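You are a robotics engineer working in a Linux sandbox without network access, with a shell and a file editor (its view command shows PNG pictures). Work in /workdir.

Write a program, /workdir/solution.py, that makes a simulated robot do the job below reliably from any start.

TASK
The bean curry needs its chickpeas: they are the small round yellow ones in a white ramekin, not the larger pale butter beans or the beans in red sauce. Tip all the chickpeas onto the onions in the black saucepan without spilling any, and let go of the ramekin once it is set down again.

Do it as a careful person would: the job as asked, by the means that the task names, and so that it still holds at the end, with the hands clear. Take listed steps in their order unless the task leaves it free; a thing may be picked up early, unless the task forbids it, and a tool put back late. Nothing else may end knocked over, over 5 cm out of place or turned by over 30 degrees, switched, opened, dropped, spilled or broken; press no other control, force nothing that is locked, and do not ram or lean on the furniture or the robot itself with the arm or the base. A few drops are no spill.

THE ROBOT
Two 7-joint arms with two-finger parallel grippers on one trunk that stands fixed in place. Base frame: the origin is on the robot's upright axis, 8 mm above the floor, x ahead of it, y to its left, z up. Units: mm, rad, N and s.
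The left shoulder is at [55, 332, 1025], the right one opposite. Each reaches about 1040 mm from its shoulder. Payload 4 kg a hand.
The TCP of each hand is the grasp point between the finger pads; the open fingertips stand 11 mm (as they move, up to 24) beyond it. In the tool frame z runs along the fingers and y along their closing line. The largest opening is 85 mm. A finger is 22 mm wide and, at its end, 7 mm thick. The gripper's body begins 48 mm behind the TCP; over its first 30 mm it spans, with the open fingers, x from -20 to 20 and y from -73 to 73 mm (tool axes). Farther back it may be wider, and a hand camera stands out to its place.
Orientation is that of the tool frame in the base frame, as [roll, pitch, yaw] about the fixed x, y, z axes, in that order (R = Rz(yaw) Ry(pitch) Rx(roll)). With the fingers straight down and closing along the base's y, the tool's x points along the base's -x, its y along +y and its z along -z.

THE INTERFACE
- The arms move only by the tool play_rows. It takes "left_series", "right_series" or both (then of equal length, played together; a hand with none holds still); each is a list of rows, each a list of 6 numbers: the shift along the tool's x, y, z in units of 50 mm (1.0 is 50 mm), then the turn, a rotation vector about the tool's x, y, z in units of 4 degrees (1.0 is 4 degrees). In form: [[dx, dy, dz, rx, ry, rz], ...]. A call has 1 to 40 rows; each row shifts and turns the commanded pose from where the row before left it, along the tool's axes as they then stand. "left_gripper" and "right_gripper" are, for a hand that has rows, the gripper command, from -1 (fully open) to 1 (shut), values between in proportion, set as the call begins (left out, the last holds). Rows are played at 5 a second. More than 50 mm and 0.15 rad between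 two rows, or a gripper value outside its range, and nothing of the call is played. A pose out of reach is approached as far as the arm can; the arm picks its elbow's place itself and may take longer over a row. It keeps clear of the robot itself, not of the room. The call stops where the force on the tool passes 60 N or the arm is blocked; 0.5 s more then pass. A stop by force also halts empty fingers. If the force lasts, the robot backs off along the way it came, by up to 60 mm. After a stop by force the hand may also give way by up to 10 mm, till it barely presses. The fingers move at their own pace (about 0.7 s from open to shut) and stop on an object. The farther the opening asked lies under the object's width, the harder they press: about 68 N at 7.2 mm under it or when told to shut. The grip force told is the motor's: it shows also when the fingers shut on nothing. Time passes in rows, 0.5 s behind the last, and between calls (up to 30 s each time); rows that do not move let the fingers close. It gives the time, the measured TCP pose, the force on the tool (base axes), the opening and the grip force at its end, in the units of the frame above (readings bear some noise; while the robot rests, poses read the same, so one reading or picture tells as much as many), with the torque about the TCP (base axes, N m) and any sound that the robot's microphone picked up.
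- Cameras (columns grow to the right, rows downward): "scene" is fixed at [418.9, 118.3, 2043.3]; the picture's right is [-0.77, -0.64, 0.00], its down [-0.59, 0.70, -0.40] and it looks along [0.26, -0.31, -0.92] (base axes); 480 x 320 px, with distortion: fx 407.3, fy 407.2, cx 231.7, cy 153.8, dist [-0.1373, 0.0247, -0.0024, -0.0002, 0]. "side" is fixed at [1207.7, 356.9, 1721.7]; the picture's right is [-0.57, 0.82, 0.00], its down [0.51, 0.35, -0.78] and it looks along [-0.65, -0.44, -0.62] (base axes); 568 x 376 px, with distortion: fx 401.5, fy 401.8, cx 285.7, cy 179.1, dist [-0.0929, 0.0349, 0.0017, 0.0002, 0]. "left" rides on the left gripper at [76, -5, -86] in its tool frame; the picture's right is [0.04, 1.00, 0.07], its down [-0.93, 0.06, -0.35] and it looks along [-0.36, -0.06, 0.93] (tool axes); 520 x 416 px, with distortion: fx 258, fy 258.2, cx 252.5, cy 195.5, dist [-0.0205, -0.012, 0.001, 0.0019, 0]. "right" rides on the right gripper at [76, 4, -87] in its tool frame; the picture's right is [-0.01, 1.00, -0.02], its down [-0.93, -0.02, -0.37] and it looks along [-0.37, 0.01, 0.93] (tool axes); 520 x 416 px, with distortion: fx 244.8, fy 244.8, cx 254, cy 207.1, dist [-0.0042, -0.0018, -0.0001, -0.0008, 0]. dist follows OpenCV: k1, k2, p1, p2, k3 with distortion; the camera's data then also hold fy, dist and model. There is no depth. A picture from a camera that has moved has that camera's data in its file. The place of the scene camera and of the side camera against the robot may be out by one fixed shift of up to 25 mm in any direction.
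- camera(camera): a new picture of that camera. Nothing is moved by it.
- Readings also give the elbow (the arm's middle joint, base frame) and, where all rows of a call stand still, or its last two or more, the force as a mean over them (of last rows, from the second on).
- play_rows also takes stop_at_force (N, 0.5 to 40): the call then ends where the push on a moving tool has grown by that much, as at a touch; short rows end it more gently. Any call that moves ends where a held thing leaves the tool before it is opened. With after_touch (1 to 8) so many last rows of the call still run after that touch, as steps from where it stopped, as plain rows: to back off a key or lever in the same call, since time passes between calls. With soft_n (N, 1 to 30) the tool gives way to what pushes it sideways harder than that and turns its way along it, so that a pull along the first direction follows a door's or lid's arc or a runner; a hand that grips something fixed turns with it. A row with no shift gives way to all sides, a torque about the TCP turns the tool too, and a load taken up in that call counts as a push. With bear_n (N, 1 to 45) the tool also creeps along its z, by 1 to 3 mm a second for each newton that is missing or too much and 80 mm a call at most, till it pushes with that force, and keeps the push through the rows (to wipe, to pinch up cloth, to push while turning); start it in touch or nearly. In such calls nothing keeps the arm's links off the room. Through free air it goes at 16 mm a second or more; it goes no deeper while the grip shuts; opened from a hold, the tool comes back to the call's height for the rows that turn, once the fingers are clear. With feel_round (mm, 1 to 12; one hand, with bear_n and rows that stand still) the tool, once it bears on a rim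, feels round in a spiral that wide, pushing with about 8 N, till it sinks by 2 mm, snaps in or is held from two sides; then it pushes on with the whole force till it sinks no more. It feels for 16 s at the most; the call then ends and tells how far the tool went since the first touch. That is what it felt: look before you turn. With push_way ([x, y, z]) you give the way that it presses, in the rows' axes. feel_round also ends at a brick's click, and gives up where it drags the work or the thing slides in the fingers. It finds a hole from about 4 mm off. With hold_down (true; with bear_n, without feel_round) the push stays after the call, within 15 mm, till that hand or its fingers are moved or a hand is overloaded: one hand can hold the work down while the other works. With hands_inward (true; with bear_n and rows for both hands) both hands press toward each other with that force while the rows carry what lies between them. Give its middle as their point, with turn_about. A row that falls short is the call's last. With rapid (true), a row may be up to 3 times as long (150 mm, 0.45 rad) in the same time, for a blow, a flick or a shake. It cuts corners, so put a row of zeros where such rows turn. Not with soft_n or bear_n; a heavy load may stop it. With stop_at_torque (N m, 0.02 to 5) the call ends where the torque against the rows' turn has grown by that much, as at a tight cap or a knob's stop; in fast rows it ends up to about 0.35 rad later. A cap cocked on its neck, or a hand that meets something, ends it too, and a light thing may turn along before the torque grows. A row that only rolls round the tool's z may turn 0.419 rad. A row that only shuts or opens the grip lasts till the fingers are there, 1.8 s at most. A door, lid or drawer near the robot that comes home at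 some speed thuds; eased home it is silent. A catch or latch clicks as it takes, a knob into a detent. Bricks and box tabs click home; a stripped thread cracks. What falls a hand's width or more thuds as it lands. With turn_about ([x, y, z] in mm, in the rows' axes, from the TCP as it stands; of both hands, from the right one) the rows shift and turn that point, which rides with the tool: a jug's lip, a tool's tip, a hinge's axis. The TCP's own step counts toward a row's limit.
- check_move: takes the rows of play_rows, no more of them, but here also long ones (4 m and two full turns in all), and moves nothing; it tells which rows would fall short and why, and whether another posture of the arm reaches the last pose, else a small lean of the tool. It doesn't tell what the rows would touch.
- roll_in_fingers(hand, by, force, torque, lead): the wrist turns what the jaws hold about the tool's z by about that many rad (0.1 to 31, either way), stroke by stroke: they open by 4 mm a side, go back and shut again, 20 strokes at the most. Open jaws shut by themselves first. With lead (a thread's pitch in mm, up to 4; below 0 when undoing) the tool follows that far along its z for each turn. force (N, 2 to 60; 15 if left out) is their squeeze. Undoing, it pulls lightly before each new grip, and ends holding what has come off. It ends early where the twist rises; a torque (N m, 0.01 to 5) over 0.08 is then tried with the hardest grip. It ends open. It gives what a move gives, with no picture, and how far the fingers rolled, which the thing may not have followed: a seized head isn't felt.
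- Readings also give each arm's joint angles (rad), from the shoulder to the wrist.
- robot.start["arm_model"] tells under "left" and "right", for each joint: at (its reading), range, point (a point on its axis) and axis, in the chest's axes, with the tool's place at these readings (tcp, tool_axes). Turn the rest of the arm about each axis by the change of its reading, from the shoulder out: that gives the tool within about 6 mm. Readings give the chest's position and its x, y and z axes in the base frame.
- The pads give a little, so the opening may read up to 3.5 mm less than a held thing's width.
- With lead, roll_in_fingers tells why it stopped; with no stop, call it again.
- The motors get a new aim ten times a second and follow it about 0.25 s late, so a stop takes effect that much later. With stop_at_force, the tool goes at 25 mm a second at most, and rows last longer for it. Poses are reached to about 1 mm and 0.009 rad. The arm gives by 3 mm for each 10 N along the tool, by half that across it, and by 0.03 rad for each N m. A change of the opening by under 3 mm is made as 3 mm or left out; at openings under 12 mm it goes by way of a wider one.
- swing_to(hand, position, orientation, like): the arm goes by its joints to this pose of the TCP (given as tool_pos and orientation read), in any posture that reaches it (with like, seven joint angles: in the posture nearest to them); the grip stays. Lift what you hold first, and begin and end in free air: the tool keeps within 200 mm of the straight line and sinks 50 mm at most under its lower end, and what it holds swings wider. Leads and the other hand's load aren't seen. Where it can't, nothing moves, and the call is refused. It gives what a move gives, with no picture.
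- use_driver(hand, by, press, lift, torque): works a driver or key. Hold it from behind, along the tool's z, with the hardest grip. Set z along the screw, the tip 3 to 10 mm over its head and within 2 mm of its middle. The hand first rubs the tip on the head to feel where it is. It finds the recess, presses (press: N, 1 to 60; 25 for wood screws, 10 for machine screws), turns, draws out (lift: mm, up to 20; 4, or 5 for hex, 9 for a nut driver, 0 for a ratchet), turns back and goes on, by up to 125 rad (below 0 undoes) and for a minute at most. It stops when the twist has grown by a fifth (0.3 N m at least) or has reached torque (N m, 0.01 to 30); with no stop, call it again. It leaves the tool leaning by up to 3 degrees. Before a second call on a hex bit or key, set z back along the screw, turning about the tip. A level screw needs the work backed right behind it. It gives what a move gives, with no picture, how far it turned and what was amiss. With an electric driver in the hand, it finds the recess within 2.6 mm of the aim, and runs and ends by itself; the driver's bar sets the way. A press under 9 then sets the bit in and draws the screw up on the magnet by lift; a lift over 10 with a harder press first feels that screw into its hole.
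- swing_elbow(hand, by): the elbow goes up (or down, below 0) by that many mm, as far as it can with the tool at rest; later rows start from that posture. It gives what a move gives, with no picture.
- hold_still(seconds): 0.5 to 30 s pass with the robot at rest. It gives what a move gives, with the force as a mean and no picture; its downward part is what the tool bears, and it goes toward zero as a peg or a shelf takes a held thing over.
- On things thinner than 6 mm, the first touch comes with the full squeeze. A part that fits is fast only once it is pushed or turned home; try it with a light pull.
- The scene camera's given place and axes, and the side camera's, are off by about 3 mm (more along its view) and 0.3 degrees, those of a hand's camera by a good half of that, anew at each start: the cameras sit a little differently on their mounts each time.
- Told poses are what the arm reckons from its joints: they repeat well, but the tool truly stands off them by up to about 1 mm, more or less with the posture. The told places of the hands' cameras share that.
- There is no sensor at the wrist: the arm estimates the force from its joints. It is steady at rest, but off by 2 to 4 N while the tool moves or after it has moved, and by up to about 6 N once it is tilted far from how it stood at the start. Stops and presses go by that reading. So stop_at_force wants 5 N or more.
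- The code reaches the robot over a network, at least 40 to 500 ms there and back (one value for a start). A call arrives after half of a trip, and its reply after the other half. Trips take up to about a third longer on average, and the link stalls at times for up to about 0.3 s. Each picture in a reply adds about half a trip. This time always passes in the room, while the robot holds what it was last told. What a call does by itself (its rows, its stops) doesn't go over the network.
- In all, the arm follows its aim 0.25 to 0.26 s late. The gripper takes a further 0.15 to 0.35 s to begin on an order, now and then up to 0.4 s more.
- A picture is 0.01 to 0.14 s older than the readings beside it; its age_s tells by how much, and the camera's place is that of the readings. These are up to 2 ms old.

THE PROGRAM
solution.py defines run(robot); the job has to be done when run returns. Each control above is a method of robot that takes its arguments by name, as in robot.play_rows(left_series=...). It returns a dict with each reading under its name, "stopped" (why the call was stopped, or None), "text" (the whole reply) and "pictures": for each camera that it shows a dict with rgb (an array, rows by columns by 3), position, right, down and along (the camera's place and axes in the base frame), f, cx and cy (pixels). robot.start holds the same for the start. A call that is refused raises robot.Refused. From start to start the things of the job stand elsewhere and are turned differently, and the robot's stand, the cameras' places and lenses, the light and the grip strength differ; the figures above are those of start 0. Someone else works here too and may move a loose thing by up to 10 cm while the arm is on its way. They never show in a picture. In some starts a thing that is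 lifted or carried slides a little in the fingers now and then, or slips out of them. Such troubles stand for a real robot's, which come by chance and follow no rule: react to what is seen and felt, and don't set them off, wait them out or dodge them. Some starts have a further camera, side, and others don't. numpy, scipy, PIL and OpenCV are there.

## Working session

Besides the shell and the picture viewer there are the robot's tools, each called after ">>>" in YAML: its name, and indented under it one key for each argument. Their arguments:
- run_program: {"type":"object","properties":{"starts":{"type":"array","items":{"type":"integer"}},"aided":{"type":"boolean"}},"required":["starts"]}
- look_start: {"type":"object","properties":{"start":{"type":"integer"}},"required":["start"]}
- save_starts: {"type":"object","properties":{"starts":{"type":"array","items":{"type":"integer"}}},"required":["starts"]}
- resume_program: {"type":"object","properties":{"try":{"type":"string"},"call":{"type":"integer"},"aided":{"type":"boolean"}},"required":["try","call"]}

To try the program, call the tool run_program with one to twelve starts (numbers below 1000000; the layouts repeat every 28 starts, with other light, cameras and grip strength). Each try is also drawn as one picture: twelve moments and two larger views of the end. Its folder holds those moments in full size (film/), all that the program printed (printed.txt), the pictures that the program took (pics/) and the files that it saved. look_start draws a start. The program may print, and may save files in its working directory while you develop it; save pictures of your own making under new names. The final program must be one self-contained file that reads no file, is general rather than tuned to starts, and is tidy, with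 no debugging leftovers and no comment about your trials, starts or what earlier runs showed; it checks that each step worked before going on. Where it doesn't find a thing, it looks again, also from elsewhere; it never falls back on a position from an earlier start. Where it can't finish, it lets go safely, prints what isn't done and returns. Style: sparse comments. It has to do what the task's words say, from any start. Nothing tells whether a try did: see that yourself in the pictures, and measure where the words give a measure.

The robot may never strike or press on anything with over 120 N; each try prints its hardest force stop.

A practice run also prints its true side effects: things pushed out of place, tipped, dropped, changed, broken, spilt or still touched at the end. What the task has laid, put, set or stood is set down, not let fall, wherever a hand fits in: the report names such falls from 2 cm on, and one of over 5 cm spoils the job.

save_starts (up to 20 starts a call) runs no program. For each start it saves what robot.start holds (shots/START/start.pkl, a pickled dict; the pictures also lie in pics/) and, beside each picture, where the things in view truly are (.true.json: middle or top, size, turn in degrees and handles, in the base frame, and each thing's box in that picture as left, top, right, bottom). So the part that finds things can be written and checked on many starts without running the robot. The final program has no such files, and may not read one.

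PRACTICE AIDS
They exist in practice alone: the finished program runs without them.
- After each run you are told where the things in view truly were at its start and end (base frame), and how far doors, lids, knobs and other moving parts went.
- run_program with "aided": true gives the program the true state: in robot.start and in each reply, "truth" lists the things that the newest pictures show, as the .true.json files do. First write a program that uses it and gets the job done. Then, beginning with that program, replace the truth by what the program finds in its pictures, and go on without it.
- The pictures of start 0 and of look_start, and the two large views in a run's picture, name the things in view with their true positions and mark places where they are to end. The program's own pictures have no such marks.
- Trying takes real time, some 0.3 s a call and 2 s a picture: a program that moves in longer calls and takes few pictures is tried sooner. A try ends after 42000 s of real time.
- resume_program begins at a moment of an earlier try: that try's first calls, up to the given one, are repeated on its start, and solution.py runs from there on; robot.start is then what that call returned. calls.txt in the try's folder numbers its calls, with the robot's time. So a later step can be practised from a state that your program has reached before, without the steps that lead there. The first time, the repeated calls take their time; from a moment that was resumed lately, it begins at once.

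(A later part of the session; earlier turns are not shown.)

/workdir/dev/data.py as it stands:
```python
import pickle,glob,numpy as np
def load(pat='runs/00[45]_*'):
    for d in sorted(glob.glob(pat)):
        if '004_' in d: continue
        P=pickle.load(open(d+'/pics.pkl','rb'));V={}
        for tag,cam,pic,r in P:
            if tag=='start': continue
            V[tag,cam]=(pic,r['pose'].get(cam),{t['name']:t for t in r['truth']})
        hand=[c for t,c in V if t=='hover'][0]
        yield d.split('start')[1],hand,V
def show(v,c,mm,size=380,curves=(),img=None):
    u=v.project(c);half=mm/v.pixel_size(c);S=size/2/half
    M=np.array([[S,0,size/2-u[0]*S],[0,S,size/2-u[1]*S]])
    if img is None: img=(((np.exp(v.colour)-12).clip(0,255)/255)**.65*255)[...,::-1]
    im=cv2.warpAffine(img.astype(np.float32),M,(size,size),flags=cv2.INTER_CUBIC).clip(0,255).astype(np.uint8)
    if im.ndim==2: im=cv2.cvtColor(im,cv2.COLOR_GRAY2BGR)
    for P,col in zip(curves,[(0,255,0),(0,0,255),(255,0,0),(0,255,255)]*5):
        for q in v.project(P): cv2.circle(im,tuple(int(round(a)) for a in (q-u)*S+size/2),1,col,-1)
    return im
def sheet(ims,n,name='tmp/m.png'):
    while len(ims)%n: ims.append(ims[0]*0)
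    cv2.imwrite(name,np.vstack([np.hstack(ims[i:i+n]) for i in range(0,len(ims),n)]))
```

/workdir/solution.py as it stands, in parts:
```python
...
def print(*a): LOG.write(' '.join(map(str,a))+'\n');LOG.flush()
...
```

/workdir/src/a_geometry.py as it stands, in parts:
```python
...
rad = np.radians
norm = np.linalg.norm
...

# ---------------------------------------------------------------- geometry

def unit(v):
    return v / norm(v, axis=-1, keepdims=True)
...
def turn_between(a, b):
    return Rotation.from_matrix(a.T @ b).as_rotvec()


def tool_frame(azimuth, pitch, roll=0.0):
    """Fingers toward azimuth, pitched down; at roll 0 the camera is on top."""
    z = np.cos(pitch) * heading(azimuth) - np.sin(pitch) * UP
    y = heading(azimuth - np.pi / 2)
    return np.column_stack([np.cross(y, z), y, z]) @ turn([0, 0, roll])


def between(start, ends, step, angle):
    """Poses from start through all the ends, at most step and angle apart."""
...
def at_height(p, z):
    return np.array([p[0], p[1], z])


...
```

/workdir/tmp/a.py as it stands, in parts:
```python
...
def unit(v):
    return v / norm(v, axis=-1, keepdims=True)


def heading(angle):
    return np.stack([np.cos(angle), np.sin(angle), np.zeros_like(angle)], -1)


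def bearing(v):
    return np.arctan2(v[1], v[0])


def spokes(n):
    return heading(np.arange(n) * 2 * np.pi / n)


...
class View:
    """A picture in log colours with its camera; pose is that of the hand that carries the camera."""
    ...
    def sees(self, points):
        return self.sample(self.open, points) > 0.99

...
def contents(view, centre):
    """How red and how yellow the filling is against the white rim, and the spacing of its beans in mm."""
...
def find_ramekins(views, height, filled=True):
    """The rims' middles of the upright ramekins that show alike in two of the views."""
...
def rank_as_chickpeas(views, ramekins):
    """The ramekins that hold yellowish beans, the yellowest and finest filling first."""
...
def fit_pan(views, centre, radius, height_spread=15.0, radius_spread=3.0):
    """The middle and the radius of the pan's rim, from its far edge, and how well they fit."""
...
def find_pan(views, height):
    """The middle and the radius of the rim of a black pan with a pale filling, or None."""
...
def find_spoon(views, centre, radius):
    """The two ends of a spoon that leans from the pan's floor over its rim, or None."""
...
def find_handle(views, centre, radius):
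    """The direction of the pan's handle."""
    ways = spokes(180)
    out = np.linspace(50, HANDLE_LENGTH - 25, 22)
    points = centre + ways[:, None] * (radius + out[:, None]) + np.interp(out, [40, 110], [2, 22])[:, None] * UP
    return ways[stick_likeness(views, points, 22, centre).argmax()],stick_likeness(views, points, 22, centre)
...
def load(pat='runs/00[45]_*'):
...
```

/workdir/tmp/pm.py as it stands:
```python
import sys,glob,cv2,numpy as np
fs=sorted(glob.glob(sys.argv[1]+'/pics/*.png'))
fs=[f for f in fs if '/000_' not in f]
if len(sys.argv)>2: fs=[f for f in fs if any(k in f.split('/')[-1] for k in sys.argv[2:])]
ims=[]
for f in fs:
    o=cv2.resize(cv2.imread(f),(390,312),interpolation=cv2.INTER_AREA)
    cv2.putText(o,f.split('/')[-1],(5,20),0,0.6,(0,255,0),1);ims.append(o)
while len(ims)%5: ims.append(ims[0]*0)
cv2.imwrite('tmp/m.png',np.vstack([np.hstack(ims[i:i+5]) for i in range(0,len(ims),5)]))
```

```bash
cd /workdir && cat > src/g_arm.py <<'E'


# ---------------------------------------------------------------- the arms

class Trouble(Exception):
    """A step did not work; the message tells which."""


class Arm:
    def __init__(self, robot, name):
        self.robot, self.name = robot, name
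        self.shoulder = np.add(robot.start["chest position"], robot.start["arm_model"][name]["point"][1])
        self.read(robot.start)

    def read(self, reply):
        self.pose = (np.array(reply[f"{self.name}_tool_pos"], float),
                     Rotation.from_euler("xyz", reply[f"{self.name}_orientation"]).as_matrix())
        self.opening = reply[f"{self.name}_grip_width"]
        return reply

    def series(self, poses):
        rows = [np.r_[frame.T @ (q - p) / 50, turn_between(frame, next_frame) / rad(4)].tolist()
                for (p, frame), (q, next_frame) in zip([self.pose] + poses, poses)]
        return {f"{self.name}_series": rows}

    def expect(self, reply, pose):
        self.read(reply)
        if reply["stopped"]:
            raise Trouble(f"the {self.name} arm was stopped ({reply['stopped']})")
        if norm(self.pose[0] - pose[0]) > 12 or norm(turn_between(self.pose[1], pose[1])) > 0.08:
            raise Trouble(f"the {self.name} arm fell short")

    def play(self, poses):
        for i in range(0, len(poses), 40):
            part = poses[i:i + 40]
            self.expect(self.robot.play_rows(**self.series(part)), part[-1])

    def move(self, *ends, step=35, angle=0.12):
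        self.play(between(self.pose, ends, step, angle))

    def reaches(self, poses):
        return "fall short" not in self.robot.check_move(**self.series(poses))["text"]

    def swing(self, pose):
        angles = Rotation.from_matrix(pose[1]).as_euler("xyz").tolist()
        self.expect(self.robot.swing_to(hand=self.name, position=pose[0].tolist(), orientation=angles,
                                        like=ELBOW_UP[self.name]), pose)

    def lower_to_touch(self, height):
        poses = between(self.pose, [(at_height(self.pose[0], height), self.pose[1])], 2.5, 0.1)
        return bool(self.read(self.robot.play_rows(**self.series(poses[:40]), stop_at_force=7))["stopped"])

    def set_opening(self, opening):
        order = {f"{self.name}_gripper": float(1 - 2 * opening / FULL_OPENING)}
        self.read(self.robot.play_rows(**self.series([self.pose] * 3), **order))

    def look(self):
        return View(self.robot.camera(camera=self.name)["pictures"][self.name], self.pose)
E
python - <<'E'
s=open('/workdir/src/a_geometry.py').read()
s=s.replace('''

# ---------------------------------------------------------------- geometry''','''
FULL_OPENING = 85.0
ELBOW_UP = {"left": [0.3, 0.1, 0, 1.7, 0, 0.5, 0], "right": [0, -0.1, 0, 1.7, 0, 0.5, 0]}

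# Where the hands look from: x, y, z, azimuth and pitch in degrees. Each waits at its last one.
LOOKOUTS = {
    "right": [(480, -330, 1290, 15, 37), (540, -110, 1290, -10, 40), (570, -300, 1290, 35, 42),
              (560, -500, 1290, 55, 36), (400, -500, 1290, 35, 27)],
    "left": [(470, 250, 1270, -15, 40), (540, 20, 1270, -25, 42), (610, 90, 1240, -5, 42),
             (610, 200, 1240, -10, 42), (610, 310, 1240, -25, 42), (420, 380, 1290, -40, 22)],
}


# ---------------------------------------------------------------- geometry''')
open('/workdir/src/a_geometry.py','w').write(s)
E
cat > dev/survey_run.py <<'E'


def lookout(x,y,z,azimuth,pitch): return np.array([x,y,z],float),tool_frame(rad(azimuth),rad(pitch))
def run(robot):
    import pickle,time
    arms={n:Arm(robot,n) for n in LOOKOUTS};out=[];T={};log=open('log.txt','w')
    for a in arms.values(): a.move((a.pose[0]+[-20,0,130],a.pose[1]))
    for n,a in arms.items():
        for i,l in enumerate(LOOKOUTS[n]):
            (a.move if i else a.swing)(lookout(*l))
            r=robot.camera(camera=n);T.update({t['name']:t for t in r['truth']});out.append((n,r['pictures'][n],a.pose))
    pickle.dump((out,T),open('survey.pkl','wb'))
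    print(list(r),r.get('time'),file=log)
    c=np.array(T['chickpea ramekin']['centre'])
    for n,a in arms.items():
        for az in(-25,0,30):
            G=tool_frame(rad(az),rad(35));g=c+[0,0,6];t0=time.time()
            r=robot.check_move(**a.series([(at_height(g-110*G[:,2],1190),G),(g-110*G[:,2],G),(g,G),(at_height(g,1190),tool_frame(rad(az),rad(22)))]))
            print(n,az,round(time.time()-t0,2),r.get('time'),r['text'][:300],file=log)
    log.close()
E
cat src/[a-d]_*.py src/g_arm.py dev/survey_run.py > solution.py
```

```text
(no output)
```

>>> run_program:
  starts: [40,42,44,45,46,48,51,52,36,39]
  aided: true

```text
start 40: the program ran to its end; ended at 55 s after 30 calls; force stops 0; side effects: none; picture: runs/006_start40/film.png
truly, at the start (base frame, mm): chickpea ramekin middle [813.0, 38.0, 934.0], turned -94.0 degrees; black saucepan middle [663.0, -242.0, 1021.0], turned -63.0 degrees; wooden spoon middle [644.0, -226.0, 1037.0], turned 75.0 degrees; small burner cap middle [654.0, -425.0, 929.0], turned -89.0 degrees; small burner crown middle [654.0, -425.0, 921.0], turned -89.0 degrees; small glass bowl middle [527.0, 222.0, 923.0], turned -63.0 degrees; baked bean ramekin middle [622.0, 302.0, 934.0], turned -69.0 degrees; narrow pan support middle [769.0, -412.0, 928.0], turned -89.0 degrees; front right ring knob middle [653.0, -567.0, 923.0], turned to 0.0 degrees (shut 0.0, open 160.0); wide pan support middle [766.0, -168.0, 928.0], turned -89.0 degrees; front left ring knob middle [712.0, -566.0, 923.0], turned to 0.0 degrees (shut 0.0, open 160.0); white side plate middle [586.0, 74.0, 915.0], turned -89.0 degrees; kitchen scale tare button middle [376.0, 686.0, 924.0], slid to -0.0 (shut 0.0, open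 2.0); back left ring knob middle [769.0, -566.0, 923.0], turned to 0.0 degrees (shut 0.0, open 160.0); cutlery drawer middle [676.0, -231.0, 770.0], slid to 0.0 (shut 0.0, open 380.0); dishwasher start button middle [281.0, 578.0, 776.0], slid to -0.0 (shut 0.0, open 2.0)
truly, at the end (base frame, mm): chickpea ramekin middle [813.0, 38.0, 934.0], turned -94.0 degrees; black saucepan middle [663.0, -242.0, 1021.0], turned -63.0 degrees; small glass bowl middle [527.0, 222.0, 923.0], turned -63.0 degrees; baked bean ramekin middle [622.0, 302.0, 934.0], turned -69.0 degrees; small burner cap middle [654.0, -425.0, 929.0], turned -89.0 degrees
truly, parts that move: front right ring knob turns from 0 (shut) to 160 (open) degrees: 0 at the start, 0 to 0 on the way, 0 at the end; front left ring knob turns from 0 (shut) to 160 (open) degrees: 0 at the start, 0 to 0 on the way, 0 at the end; kitchen scale tare button slides from 0 (shut) to 2 (open) mm: -0 at the start, -0 to -0 on the way, -0 at the end; back left ring knob turns from 0 (shut) to 160 (open) degrees: 0 at the start, 0 to 0 on the way, 0 at the end; cutlery drawer slides from 0 (shut) to 380 (open) mm: 0 at the start, 0 to 0 on the way, 0 at the end; dishwasher start button slides from 0 (shut) to 2 (open) mm: -0 at the start, -0 to -0 on the way, -0 at the end; pepper mill head turns from 0 (shut) to 360 (open) degrees: -0 at the start, -0 to -0 on the way, -0 at the end; kettle lid turns from 0 (shut) to 82 (open) degrees: -0 at the start, -0 to -0 on the way, -0 at the end

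start 42: the program ran to its end; ended at 43 s after 30 calls; force stops 0; side effects: none; picture: runs/006_start42/film.png
truly, at the start (base frame, mm): chickpea ramekin middle [840.0, -1.0, 933.0], turned 126.0 degrees; black saucepan middle [692.0, -276.0, 1020.0], turned -54.0 degrees; wooden spoon middle [671.0, -264.0, 1036.0], turned 84.0 degrees; small glass bowl middle [595.0, 179.0, 922.0], turned -64.0 degrees; small burner cap middle [668.0, -457.0, 928.0], turned -96.0 degrees; small burner crown middle [668.0, -457.0, 919.0], turned -96.0 degrees; baked bean ramekin middle [701.0, 229.0, 933.0], turned -149.0 degrees; large burner cap middle [698.0, -204.0, 929.0], turned 35.0 degrees; large burner crown middle [698.0, -204.0, 919.0], turned -96.0 degrees; kitchen scale tare button middle [534.0, 680.0, 923.0], slid to -0.0 (shut 0.0, open 2.0); front right ring knob middle [649.0, -599.0, 922.0], turned to 0.0 degrees (shut 0.0, open 160.0); dishwasher start button middle [426.0, 584.0, 775.0], slid to -0.0 (shut 0.0, open 2.0)
truly, at the end (base frame, mm): chickpea ramekin middle [840.0, -1.0, 933.0], turned 126.0 degrees; black saucepan middle [692.0, -276.0, 1020.0], turned -54.0 degrees; wooden spoon middle [671.0, -264.0, 1036.0], turned 84.0 degrees
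truly, parts that move: kitchen scale tare button slides from 0 (shut) to 2 (open) mm: -0 at the start, -0 to -0 on the way, -0 at the end; front right ring knob turns from 0 (shut) to 160 (open) degrees: 0 at the start, 0 to 0 on the way, 0 at the end; dishwasher start button slides from 0 (shut) to 2 (open) mm: -0 at the start, -0 to -0 on the way, -0 at the end; back left ring knob turns from 0 (shut) to 160 (open) degrees: 0 at the start, 0 to 0 on the way, 0 at the end; front left ring knob turns from 0 (shut) to 160 (open) degrees: 0 at the start, 0 to 0 on the way, 0 at the end; pepper mill head turns from 0 (shut) to 360 (open) degrees: -0 at the start, -0 to -0 on the way, -0 at the end

start 44: the program ran to its end; ended at 37 s after 30 calls; force stops 0; side effects: none; picture: runs/006_start44/film.png
truly, at the start (base frame, mm): chickpea ramekin middle [826.0, 187.0, 924.0], turned 97.0 degrees; black saucepan middle [682.0, -129.0, 1011.0], turned 49.0 degrees; small glass bowl middle [489.0, 357.0, 913.0], turned -105.0 degrees; white side plate middle [560.0, 202.0, 904.0], turned -89.0 degrees; baked bean ramekin middle [632.0, 389.0, 924.0], turned -82.0 degrees; wooden spoon middle [675.0, -153.0, 1027.0], turned -173.0 degrees; small burner cap middle [696.0, -292.0, 919.0], turned -84.0 degrees; small burner crown middle [696.0, -292.0, 910.0], turned -84.0 degrees; butter bean ramekin middle [722.0, 330.0, 924.0], turned -80.0 degrees; front right ring knob middle [709.0, -434.0, 912.0], turned to 0.0 degrees (shut 0.0, open 160.0)
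truly, at the end (base frame, mm): chickpea ramekin middle [826.0, 187.0, 924.0], turned 97.0 degrees; black saucepan middle [682.0, -129.0, 1011.0], turned 49.0 degrees; small glass bowl middle [489.0, 357.0, 913.0], turned -105.0 degrees; baked bean ramekin middle [632.0, 389.0, 924.0], turned -82.0 degrees; white side plate middle [560.0, 202.0, 904.0], turned -89.0 degrees
truly, parts that move: front right ring knob turns from 0 (shut) to 160 (open) degrees: 0 at the start, 0 to 0 on the way, 0 at the end; front left ring knob turns from 0 (shut) to 160 (open) degrees: 0 at the start, 0 to 0 on the way, 0 at the end; pepper mill head turns from 0 (shut) to 360 (open) degrees: -0 at the start, -0 to -0 on the way, -0 at the end; kettle lid turns from 0 (shut) to 82 (open) degrees: -0 at the start, -0 to -0 on the way, -0 at the end

start 45: the program ran to its end; ended at 41 s after 30 calls; force stops 0; side effects: none; picture: runs/006_start45/film.png
truly, at the start (base frame, mm): chickpea ramekin middle [814.0, 137.0, 932.0], turned -23.0 degrees; black saucepan middle [705.0, -179.0, 1019.0], turned -18.0 degrees; small glass bowl middle [611.0, 335.0, 922.0], turned -84.0 degrees; wooden spoon middle [680.0, -181.0, 1036.0], turned 119.0 degrees; white side plate middle [607.0, 150.0, 913.0], turned -96.0 degrees; baked bean ramekin middle [700.0, 311.0, 932.0], turned -89.0 degrees; small burner cap middle [704.0, -359.0, 927.0], turned -89.0 degrees; small burner crown middle [704.0, -359.0, 919.0], turned -89.0 degrees; front right ring knob middle [703.0, -502.0, 921.0], turned to 0.0 degrees (shut 0.0, open 160.0); large burner cap middle [702.0, -104.0, 929.0], turned 42.0 degrees
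truly, at the end (base frame, mm): chickpea ramekin middle [814.0, 137.0, 932.0], turned -23.0 degrees; black saucepan middle [705.0, -179.0, 1019.0], turned -18.0 degrees; small glass bowl middle [611.0, 335.0, 922.0], turned -84.0 degrees
truly, parts that move: front right ring knob turns from 0 (shut) to 160 (open) degrees: 0 at the start, 0 to 0 on the way, 0 at the end; front left ring knob turns from 0 (shut) to 160 (open) degrees: 0 at the start, 0 to 0 on the way, 0 at the end; pepper mill head turns from 0 (shut) to 360 (open) degrees: -0 at the start, -0 to -0 on the way, -0 at the end

start 46: the program ran to its end; ended at 43 s after 30 calls; force stops 0; side effects: none; picture: runs/006_start46/film.png
truly, at the start (base frame, mm): chickpea ramekin middle [844.0, 42.0, 935.0], turned 153.0 degrees; black saucepan middle [667.0, -246.0, 1022.0], turned 155.0 degrees; small glass bowl middle [557.0, 250.0, 924.0], turned -114.0 degrees; wooden spoon middle [692.0, -247.0, 1038.0], turned -68.0 degrees; small burner cap middle [649.0, -427.0, 930.0], turned -93.0 degrees; small burner crown middle [649.0, -427.0, 922.0], turned -93.0 degrees; baked bean ramekin middle [671.0, 300.0, 935.0], turned -91.0 degrees; large burner cap middle [665.0, -172.0, 931.0], turned 38.0 degrees; large burner crown middle [665.0, -172.0, 922.0], turned -93.0 degrees; front right ring knob middle [637.0, -569.0, 924.0], turned to 0.0 degrees (shut 0.0, open 160.0); white side plate middle [618.0, 75.0, 916.0], turned -93.0 degrees; kitchen scale tare button middle [456.0, 702.0, 925.0], slid to -0.0 (shut 0.0, open 2.0); dishwasher start button middle [352.0, 601.0, 777.0], slid to -0.0 (shut 0.0, open 2.0); narrow pan support middle [765.0, -423.0, 929.0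], turned -93.0 degrees
truly, at the end (base frame, mm): chickpea ramekin middle [844.0, 42.0, 935.0], turned 153.0 degrees; black saucepan middle [667.0, -246.0, 1022.0], turned 155.0 degrees; small glass bowl middle [557.0, 250.0, 924.0], turned -114.0 degrees; front right ring knob middle [637.0, -569.0, 924.0], turned to 0.0 degrees (shut 0.0, open 160.0); small burner cap middle [649.0, -427.0, 930.0], turned -93.0 degrees; baked bean ramekin middle [671.0, 300.0, 935.0], turned -91.0 degrees
truly, parts that move: front right ring knob turns from 0 (shut) to 160 (open) degrees: 0 at the start, 0 to 0 on the way, 0 at the end; kitchen scale tare button slides from 0 (shut) to 2 (open) mm: -0 at the start, -0 to -0 on the way, -0 at the end; dishwasher start button slides from 0 (shut) to 2 (open) mm: -0 at the start, -0 to -0 on the way, -0 at the end; front left ring knob turns from 0 (shut) to 160 (open) degrees: 0 at the start, 0 to 0 on the way, 0 at the end; back left ring knob turns from 0 (shut) to 160 (open) degrees: 0 at the start, 0 to 0 on the way, 0 at the end; pepper mill head turns from 0 (shut) to 360 (open) degrees: -0 at the start, -0 to -0 on the way, -0 at the end

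start 48: the program ran to its end; ended at 53 s after 30 calls; force stops 0; side effects: none; picture: runs/006_start48/film.png
truly, at the start (base frame, mm): chickpea ramekin middle [767.0, 69.0, 935.0], turned -82.0 degrees; black saucepan middle [649.0, -222.0, 1022.0], turned 22.0 degrees; small glass bowl middle [561.0, 274.0, 925.0], turned -117.0 degrees; wooden spoon middle [631.0, -240.0, 1039.0], turned 159.0 degrees; baked bean ramekin middle [666.0, 312.0, 935.0], turned -73.0 degrees; small burner cap middle [685.0, -382.0, 930.0], turned -87.0 degrees; small burner crown middle [685.0, -382.0, 922.0], turned -87.0 degrees; white side plate middle [599.0, 114.0, 916.0], turned -87.0 degrees; large burner cap middle [673.0, -127.0, 932.0], turned 44.0 degrees; large burner crown middle [673.0, -127.0, 922.0], turned -87.0 degrees; front right ring knob middle [689.0, -524.0, 924.0], turned to 0.0 degrees (shut 0.0, open 160.0); butter bean ramekin middle [746.0, 231.0, 935.0], turned -101.0 degrees
truly, at the end (base frame, mm): chickpea ramekin middle [767.0, 69.0, 935.0], turned -82.0 degrees; black saucepan middle [649.0, -222.0, 1022.0], turned 22.0 degrees; small glass bowl middle [561.0, 274.0, 925.0], turned -117.0 degrees; wooden spoon middle [631.0, -240.0, 1039.0], turned 159.0 degrees; baked bean ramekin middle [666.0, 312.0, 935.0], turned -73.0 degrees
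truly, parts that move: front right ring knob turns from 0 (shut) to 160 (open) degrees: 0 at the start, 0 to 0 on the way, 0 at the end; front left ring knob turns from 0 (shut) to 160 (open) degrees: 0 at the start, 0 to 0 on the way, 0 at the end; back left ring knob turns from 0 (shut) to 160 (open) degrees: 0 at the start, 0 to 0 on the way, 0 at the end; pepper mill head turns from 0 (shut) to 360 (open) degrees: -0 at the start, -0 to -0 on the way, -0 at the end; kettle lid turns from 0 (shut) to 82 (open) degrees: -0 at the start, -0 to -0 on the way, -0 at the end

start 51: the program ran to its end; ended at 38 s after 30 calls; force stops 0; side effects: none; picture: runs/006_start51/film.png
truly, at the start (base frame, mm): chickpea ramekin middle [849.0, 93.0, 933.0], turned 153.0 degrees; black saucepan middle [730.0, -222.0, 1020.0], turned -150.0 degrees; small glass bowl middle [607.0, 280.0, 922.0], turned -74.0 degrees; baked bean ramekin middle [704.0, 300.0, 933.0], turned -85.0 degrees; wooden spoon middle [745.0, -202.0, 1036.0], turned -12.0 degrees; white side plate middle [655.0, 124.0, 914.0], turned -85.0 degrees; small burner cap middle [763.0, -368.0, 928.0], turned -85.0 degrees; small burner crown middle [763.0, -368.0, 920.0], turned -85.0 degrees; dishwasher start button middle [312.0, 602.0, 775.0], slid to -0.0 (shut 0.0, open 2.0)
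truly, at the end (base frame, mm): chickpea ramekin middle [849.0, 93.0, 933.0], turned 153.0 degrees; black saucepan middle [730.0, -222.0, 1020.0], turned -150.0 degrees; small glass bowl middle [607.0, 280.0, 922.0], turned -74.0 degrees
truly, parts that move: dishwasher start button slides from 0 (shut) to 2 (open) mm: -0 at the start, -0 to -0 on the way, -0 at the end; front right ring knob turns from 0 (shut) to 160 (open) degrees: 0 at the start, 0 to 0 on the way, 0 at the end; pepper mill head turns from 0 (shut) to 360 (open) degrees: -0 at the start, -0 to -0 on the way, -0 at the end

start 52: the program ran to its end; ended at 45 s after 30 calls; force stops 0; side effects: none; picture: runs/006_start52/film.png
truly, at the start (base frame, mm): chickpea ramekin middle [863.0, 88.0, 928.0], turned 70.0 degrees; black saucepan middle [724.0, -227.0, 1015.0], turned -99.0 degrees; small glass bowl middle [619.0, 235.0, 917.0], turned -81.0 degrees; wooden spoon middle [718.0, -203.0, 1031.0], turned 39.0 degrees; small burner cap middle [716.0, -415.0, 923.0], turned -92.0 degrees; small burner crown middle [716.0, -415.0, 915.0], turned -92.0 degrees; baked bean ramekin middle [738.0, 283.0, 928.0], turned -87.0 degrees; kitchen scale tare button middle [488.0, 707.0, 918.0], slid to -0.0 (shut 0.0, open 2.0); white side plate middle [670.0, 86.0, 909.0], turned -92.0 degrees; large burner crown middle [724.0, -161.0, 915.0], turned -92.0 degrees; dishwasher start button middle [388.0, 603.0, 770.0], slid to -0.0 (shut 0.0, open 2.0)
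truly, at the end (base frame, mm): chickpea ramekin middle [863.0, 88.0, 928.0], turned 70.0 degrees; black saucepan middle [724.0, -227.0, 1015.0], turned -99.0 degrees; small glass bowl middle [619.0, 235.0, 917.0], turned -81.0 degrees
truly, parts that move: kitchen scale tare button slides from 0 (shut) to 2 (open) mm: -0 at the start, -0 to -0 on the way, -0 at the end; dishwasher start button slides from 0 (shut) to 2 (open) mm: -0 at the start, -0 to -0 on the way, -0 at the end; front right ring knob turns from 0 (shut) to 160 (open) degrees: 0 at the start, 0 to 0 on the way, 0 at the end; front left ring knob turns from 0 (shut) to 160 (open) degrees: 0 at the start, 0 to 0 on the way, 0 at the end; pepper mill head turns from 0 (shut) to 360 (open) degrees: -0 at the start, -0 to -0 on the way, -0 at the end

start 36: the program ran to its end; ended at 44 s after 30 calls; force stops 0; side effects: none; picture: runs/006_start36/film.png
truly, at the start (base frame, mm): chickpea ramekin middle [772.0, 158.0, 929.0], turned -113.0 degrees; black saucepan middle [657.0, -199.0, 1016.0], turned 41.0 degrees; small glass bowl middle [507.0, 298.0, 918.0], turned -98.0 degrees; wooden spoon middle [646.0, -222.0, 1032.0], turned 179.0 degrees; baked bean ramekin middle [651.0, 345.0, 929.0], turned -27.0 degrees; white side plate middle [598.0, 147.0, 909.0], turned -87.0 degrees; small burner cap middle [687.0, -349.0, 923.0], turned -87.0 degrees; small burner crown middle [687.0, -349.0, 915.0], turned -87.0 degrees; butter bean ramekin middle [722.0, 264.0, 929.0], turned -89.0 degrees; front right ring knob middle [693.0, -491.0, 917.0], turned to 0.0 degrees (shut 0.0, open 160.0); large burner cap middle [674.0, -94.0, 925.0], turned 44.0 degrees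; large burner crown middle [674.0, -94.0, 915.0], turned -87.0 degrees
truly, at the end (base frame, mm): chickpea ramekin middle [772.0, 158.0, 929.0], turned -113.0 degrees; black saucepan middle [657.0, -199.0, 1016.0], turned 41.0 degrees; small glass bowl middle [507.0, 298.0, 918.0], turned -98.0 degrees; baked bean ramekin middle [651.0, 345.0, 929.0], turned -27.0 degrees
truly, parts that move: front right ring knob turns from 0 (shut) to 160 (open) degrees: 0 at the start, 0 to 0 on the way, 0 at the end; front left ring knob turns from 0 (shut) to 160 (open) degrees: 0 at the start, 0 to 0 on the way, 0 at the end; back left ring knob turns from 0 (shut) to 160 (open) degrees: 0 at the start, 0 to 0 on the way, 0 at the end; pepper mill head turns from 0 (shut) to 360 (open) degrees: -0 at the start, -0 to -0 on the way, -0 at the end; kettle lid turns from 0 (shut) to 82 (open) degrees: -0 at the start, -0 to -0 on the way, -0 at the end

start 39: the program ran to its end; ended at 39 s after 30 calls; force stops 0; side effects: none; picture: runs/006_start39/film.png
truly, at the start (base frame, mm): chickpea ramekin middle [755.0, 217.0, 922.0], turned -176.0 degrees; black saucepan middle [673.0, -140.0, 1009.0], turned 1.0 degrees; small glass bowl middle [503.0, 314.0, 911.0], turned -122.0 degrees; baked bean ramekin middle [622.0, 365.0, 922.0], turned -118.0 degrees; white side plate middle [573.0, 167.0, 902.0], turned -97.0 degrees; wooden spoon middle [650.0, -150.0, 1025.0], turned 138.0 degrees; small burner cap middle [696.0, -320.0, 917.0], turned -84.0 degrees; small burner crown middle [696.0, -320.0, 908.0], turned -84.0 degrees; butter bean ramekin middle [728.0, 330.0, 922.0], turned -84.0 degrees; front right ring knob middle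 [709.0, -462.0, 911.0], turned to 0.0 degrees (shut 0.0, open 160.0)
truly, at the end (base frame, mm): chickpea ramekin middle [755.0, 217.0, 922.0], turned -176.0 degrees; black saucepan middle [673.0, -140.0, 1009.0], turned 1.0 degrees; small glass bowl middle [503.0, 314.0, 911.0], turned -122.0 degrees; baked bean ramekin middle [622.0, 365.0, 922.0], turned -118.0 degrees
truly, parts that move: front right ring knob turns from 0 (shut) to 160 (open) degrees: 0 at the start, 0 to 0 on the way, 0 at the end; front left ring knob turns from 0 (shut) to 160 (open) degrees: 0 at the start, 0 to 0 on the way, 0 at the end; pepper mill head turns from 0 (shut) to 360 (open) degrees: -0 at the start, -0 to -0 on the way, -0 at the end; kettle lid turns from 0 (shut) to 82 (open) degrees: -0 at the start, -0 to -0 on the way, -0 at the end
```

```bash
cd /workdir && cat runs/006_start39/log.txt | cut -c1-260; cat runs/006_start52/log.txt | tail -6 | cut -c1-200; cat >> dev/data.py <<'E'
def surveys(pat='runs/*/survey.pkl'):
    for f in sorted(glob.glob(pat)):
        P,T=pickle.load(open(f,'rb'))
        yield f.split('start')[1].split('/')[0],[View(p,pose) for n,p,pose in P],T
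def pan_truth(T):
    p=T['black saucepan'];c=np.array(p['centre'])-91.5*heading(rad(p['yaw']));c[2]=p['foot_top_z'][0]+114
    sp=T['wooden spoon'];m=np.array(sp['centre']);u=unit(np.array(sp['handles'][0])-m)
    return c,p['yaw'],m-157*u,m+157*u
E
python tmp/pm.py runs/006_start39; cat > dev/t_sv.py <<'E'
import time
np.set_printoptions(precision=1,suppress=True,linewidth=200)
for s,vs,T in surveys():
    c,yaw,a,b=pan_truth(T);t0=time.time()
    cc,r=find_pan(vs,1057);t1=time.time()
    e=find_spoon(vs,cc,r);t2=time.time()
    w,sc=find_handle(vs,cc,r);far=spokes(180)@w<np.cos(.2)
    print(s,cc-c,r.round(1),fit_pan(vs,cc,r)[2].round(2),'spoon',e[0]-a,e[1]-b,'handle',round(np.degrees(bearing(w))),yaw,sc.max().round(2),sc[far].max().round(2))
    R=find_ramekins(vs,957);t3=time.time();C=rank_as_chickpeas(vs,R);o=[]
    for q in R:
        n=min(T,key=lambda n:norm(q-[0,0,28]-T[n]['centre']));clear=[v for v in vs if v.sees(q+43*spokes(12)).all()]
        o+=[n[:7],q-[0,0,27.7]-T[n]['centre'],(np.median([contents(v,q) for v in clear],0)*[10,10,1])]
    cup=np.array(T['chickpea ramekin']['centre'])
    print('   ',len(C),norm(C[0]-cup)<35,*o,np.diff([t0,t1,t2,t3]))
    print('   ',[(n,(t['centre']-cup)[:2].round().tolist()) for n,t in T.items() if norm((t['centre']-cup)[:2])<170 and 'chick' not in n])
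E
cat src/[a-d]_*.py dev/data.py dev/t_sv.py > tmp/a.py && python tmp/a.py
```

```text
['stopped', 'text', 'taken', 'truth', 'pictures'] None
right -25 0.87 None right hand would fall short: row 1, 2, 3, 4 (row 1: joint 4 at its end (1 is at the shoulder); short by 109.0 mm and 0.14 rad; no clear posture reaches the last pose from here)
right 0 0.76 None every row is in reach
right 30 0.13 None every row is in reach
left -25 0.11 None every row is in reach
left 0 0.12 None every row is in reach
left 30 0.13 None every row is in reach
right -25 1.19 None right hand would fall short: row 1, 2, 3, 4 (row 1: joint 4 at its end (1 is at the shoulder); short by 75.0 mm and 0.105 rad; no clear posture reaches the last pose from here; it 
right 0 0.32 None every row is in reach
right 30 0.31 None every row is in reach
left -25 0.28 None every row is in reach
left 0 0.29 None every row is in reach
left 30 0.27 None every row is in reach
36 [ 1.5 -0.6 -3.9] 113.7 0.67 spoon [-7.5  1.7  1.2] [-0.9  3.4 -7.7] handle 40 41.0 0.18 0.11
    2 True chickpe [3.1 1.4 3.5] [ 1.3  5.1 10.7] butter  [1.5 1.7 3.3] [ 1.1  2.8 12.9] baked b [ 1.9  7.6 -1.5] [ 2.7  1.6 23.6] back le [54.7 69.   7.4] [ 0.3  0.4 16. ] [3.7 1.1 3. ]
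    [('butter bean ramekin', [-50.0, 106.0]), ('pepper mill head', [59.0, 86.0]), ('pepper mill', [59.0, 86.0]), ('salt shaker', [112.0, 7.0])]
39 [-1.5 -0.6  3.2] 112.9 0.67 spoon [-4.8  5.6  9.2] [-3.4 -1.6  1.5] handle 0 1.0 0.15 0.02
    2 True chickpe [-0.1 -1.9  6.4] [ 3.1  9.3 10.6] butter  [-0.3 -1.9  5.8] [ 2.2  3.9 11.8] baked b [ 0.1 -2.9  5.6] [ 5.   2.6 10.2] [3.7 1.1 2.3]
    [('pepper mill head', [61.0, 77.0]), ('butter bean ramekin', [-27.0, 113.0]), ('pepper mill', [61.0, 77.0]), ('salt shaker', [114.0, 15.0])]
40 [1.3 2.3 1.3] 112.7 0.7 spoon [ 1.7 12.8  8.6] [ 3.9  3.8 -2.7] handle -64 -63.0 0.13 0.02
    2 False butter  [0.2 0.5 6.6] [ 1.9  4.  12.5] chickpe [-0.7  0.2  8.3] [ 2.5  7.6 10. ] baked b [0.8 7.  1.1] [4.8 1.4 8.4] wide pa [138.5  16.8 -13.6] [ 0.2  1.4 12.2] [3.4 1.1 2.4]
    [('butter bean ramekin', [-59.0, 138.0]), ('pepper mill head', [75.0, 138.0]), ('salt shaker', [33.0, 86.0]), ('pepper mill', [75.0, 138.0])]
42 [ 1.8  4.3 -1.7] 112.9 0.75 spoon [-0.8 15.3  4.6] [ 5.   7.5 -5.2] handle -56 -54.0 0.12 0.09
    3 True chickpe [1.9 2.8 2.9] [ 1.2  3.7 10.5] butter  [0.5 1.8 4.3] [ 1.   2.1 13. ] baked b [-0.7  0.1  5.8] [3.6 2.3 9.1] glass j [ 44.2  45.5 -23.6] [ 0.6  1.8 12.9] [3.4 1.1 2.8]
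    [('butter bean ramekin', [-34.0, 142.0])]
44 [ 1.6 -0.9 -3.6] 114.8 0.61 spoon [-9.4  1.9  1.8] [-1.5  0.2 -8.9] handle 46 49.0 0.17 0.07
    2 True chickpe [-0.4  2.1  3.4] [1.9 6.7 9.5] front l [ 385.5 -368.8   17.9] [ 8.9  0.7 13.3] baked b [ 0.4 -0.3  4.8] [ 3.8  1.8 11.2] butter  [-0.6  2.1  3. ] [ 1.6  2.7 12.5] [3.6 1.1 3. ]
    [('pepper mill head', [13.0, 162.0]), ('salt shaker', [35.0, 89.0]), ('pepper mill', [13.0, 162.0])]
45 [-1.2  3.3 -0.7] 114.4 0.71 spoon [-6.2 11.7  4.1] [-3.4  4.7 -6.4] handle -20 -18.0 0.16 0.04
    3 True chickpe [-1.1  1.5  3.7] [1.8 4.7 9.9] baked b [-2.2  0.3  3.2] [3.8 3.1 8.7] butter  [-1.7  0.8  3.9] [ 1.5  2.2 11.9] pepper  [ -0.7 -29.7 -22.5] [ 0.2  3.2 12.9] [3.7 1.1 2.7]
    [('pepper mill head', [62.0, 90.0]), ('butter bean ramekin', [-20.0, 128.0]), ('pepper mill', [62.0, 90.0]), ('salt shaker', [113.0, 39.0])]
46 [ 0.7  1.  -0.3] 112.3 0.76 spoon [-0.8 -6.3  6.9] [-0.9  0.3 -1.1] handle 154 155.0 0.17 0.01
    2 True chickpe [-0.   1.1  4.1] [ 1.1  6.5 10.9] butter  [-0.2 -0.   2.6] [ 1.2  4.  12.8] baked b [ 1.3 -1.   2.3] [ 3.4  3.2 11. ] small b [-7.3  9.3  1.3] [ 1.7  2.6 14.3] [3.7 1.1 2.5]
    [('butter bean ramekin', [-31.0, 146.0]), ('pepper mill head', [70.0, 131.0]), ('pepper mill', [70.0, 131.0]), ('salt shaker', [69.0, 59.0])]
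48 [ 0.6 -1.  -0.9] 113.0 0.47 spoon [-9.4 -0.   4. ] [-0.8  4.4 -4.9] handle 22 22.0 0.15 0.08
    2 True chickpe [ 3.7 -0.8  3.7] [ 1.9  4.8 10.6] butter  [ 3.3 -0.7  4.2] [ 1.5  2.1 13. ] baked b [ 3.2 -1.3  5.2] [3.9 1.9 9. ] small b [ -4.9  -5.6 -17.5] [ 0.5  0.7 13. ] [3.5 1.1 2.4]
    [('butter bean ramekin', [-21.0, 162.0]), ('pepper mill head', [66.0, 145.0]), ('pepper mill', [66.0, 145.0]), ('salt shaker', [96.0, 87.0])]
51 [ 0.2  2.6 -0.9] 112.7 0.75 spoon [ 5.5 -4.7  5.8] [ 0.8  1.  -1.6] handle -148 -150.0 0.14 0.01
    2 True butter  [-0.2 -7.2  9.4] [ 1.2  1.7 12.6] chickpe [-0.8 -1.3  5.3] [1.8 3.1 9.7] baked b [-0.2 -4.5  7.9] [4.  1.4 8.6] wide pa [104.3  27.6   8.1] [ 0.6  1.  12.8] [3.6 1.1 2.9]
    [('pepper mill head', [33.0, 140.0]), ('pepper mill', [33.0, 140.0]), ('salt shaker', [79.0, 71.0])]
52 [2.3 2.6 0.7] 113.2 0.96 spoon [10.8  7.5  7.6] [ 6.4  1.3 -2.3] handle -98 -99.0 0.21 0.05
    3 False baked b [0.5 1.8 8.8] [3.8 2.6 9.4] butter  [0.2 2.  8.4] [ 1.3  2.3 12.9] chickpe [1.7 2.4 7.6] [ 1.4  4.7 11.4] baked b [-56.5 -31.1  -0.8] [ 0.   2.5 10.7] front l [322.5 -13.   13.6] [ 0.1  1.  14. ] [3.7 1.1 3.4]
    [('pepper mill head', [54.0, 68.0]), ('butter bean ramekin', [-37.0, 112.0]), ('pepper mill', [54.0, 68.0])]
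```

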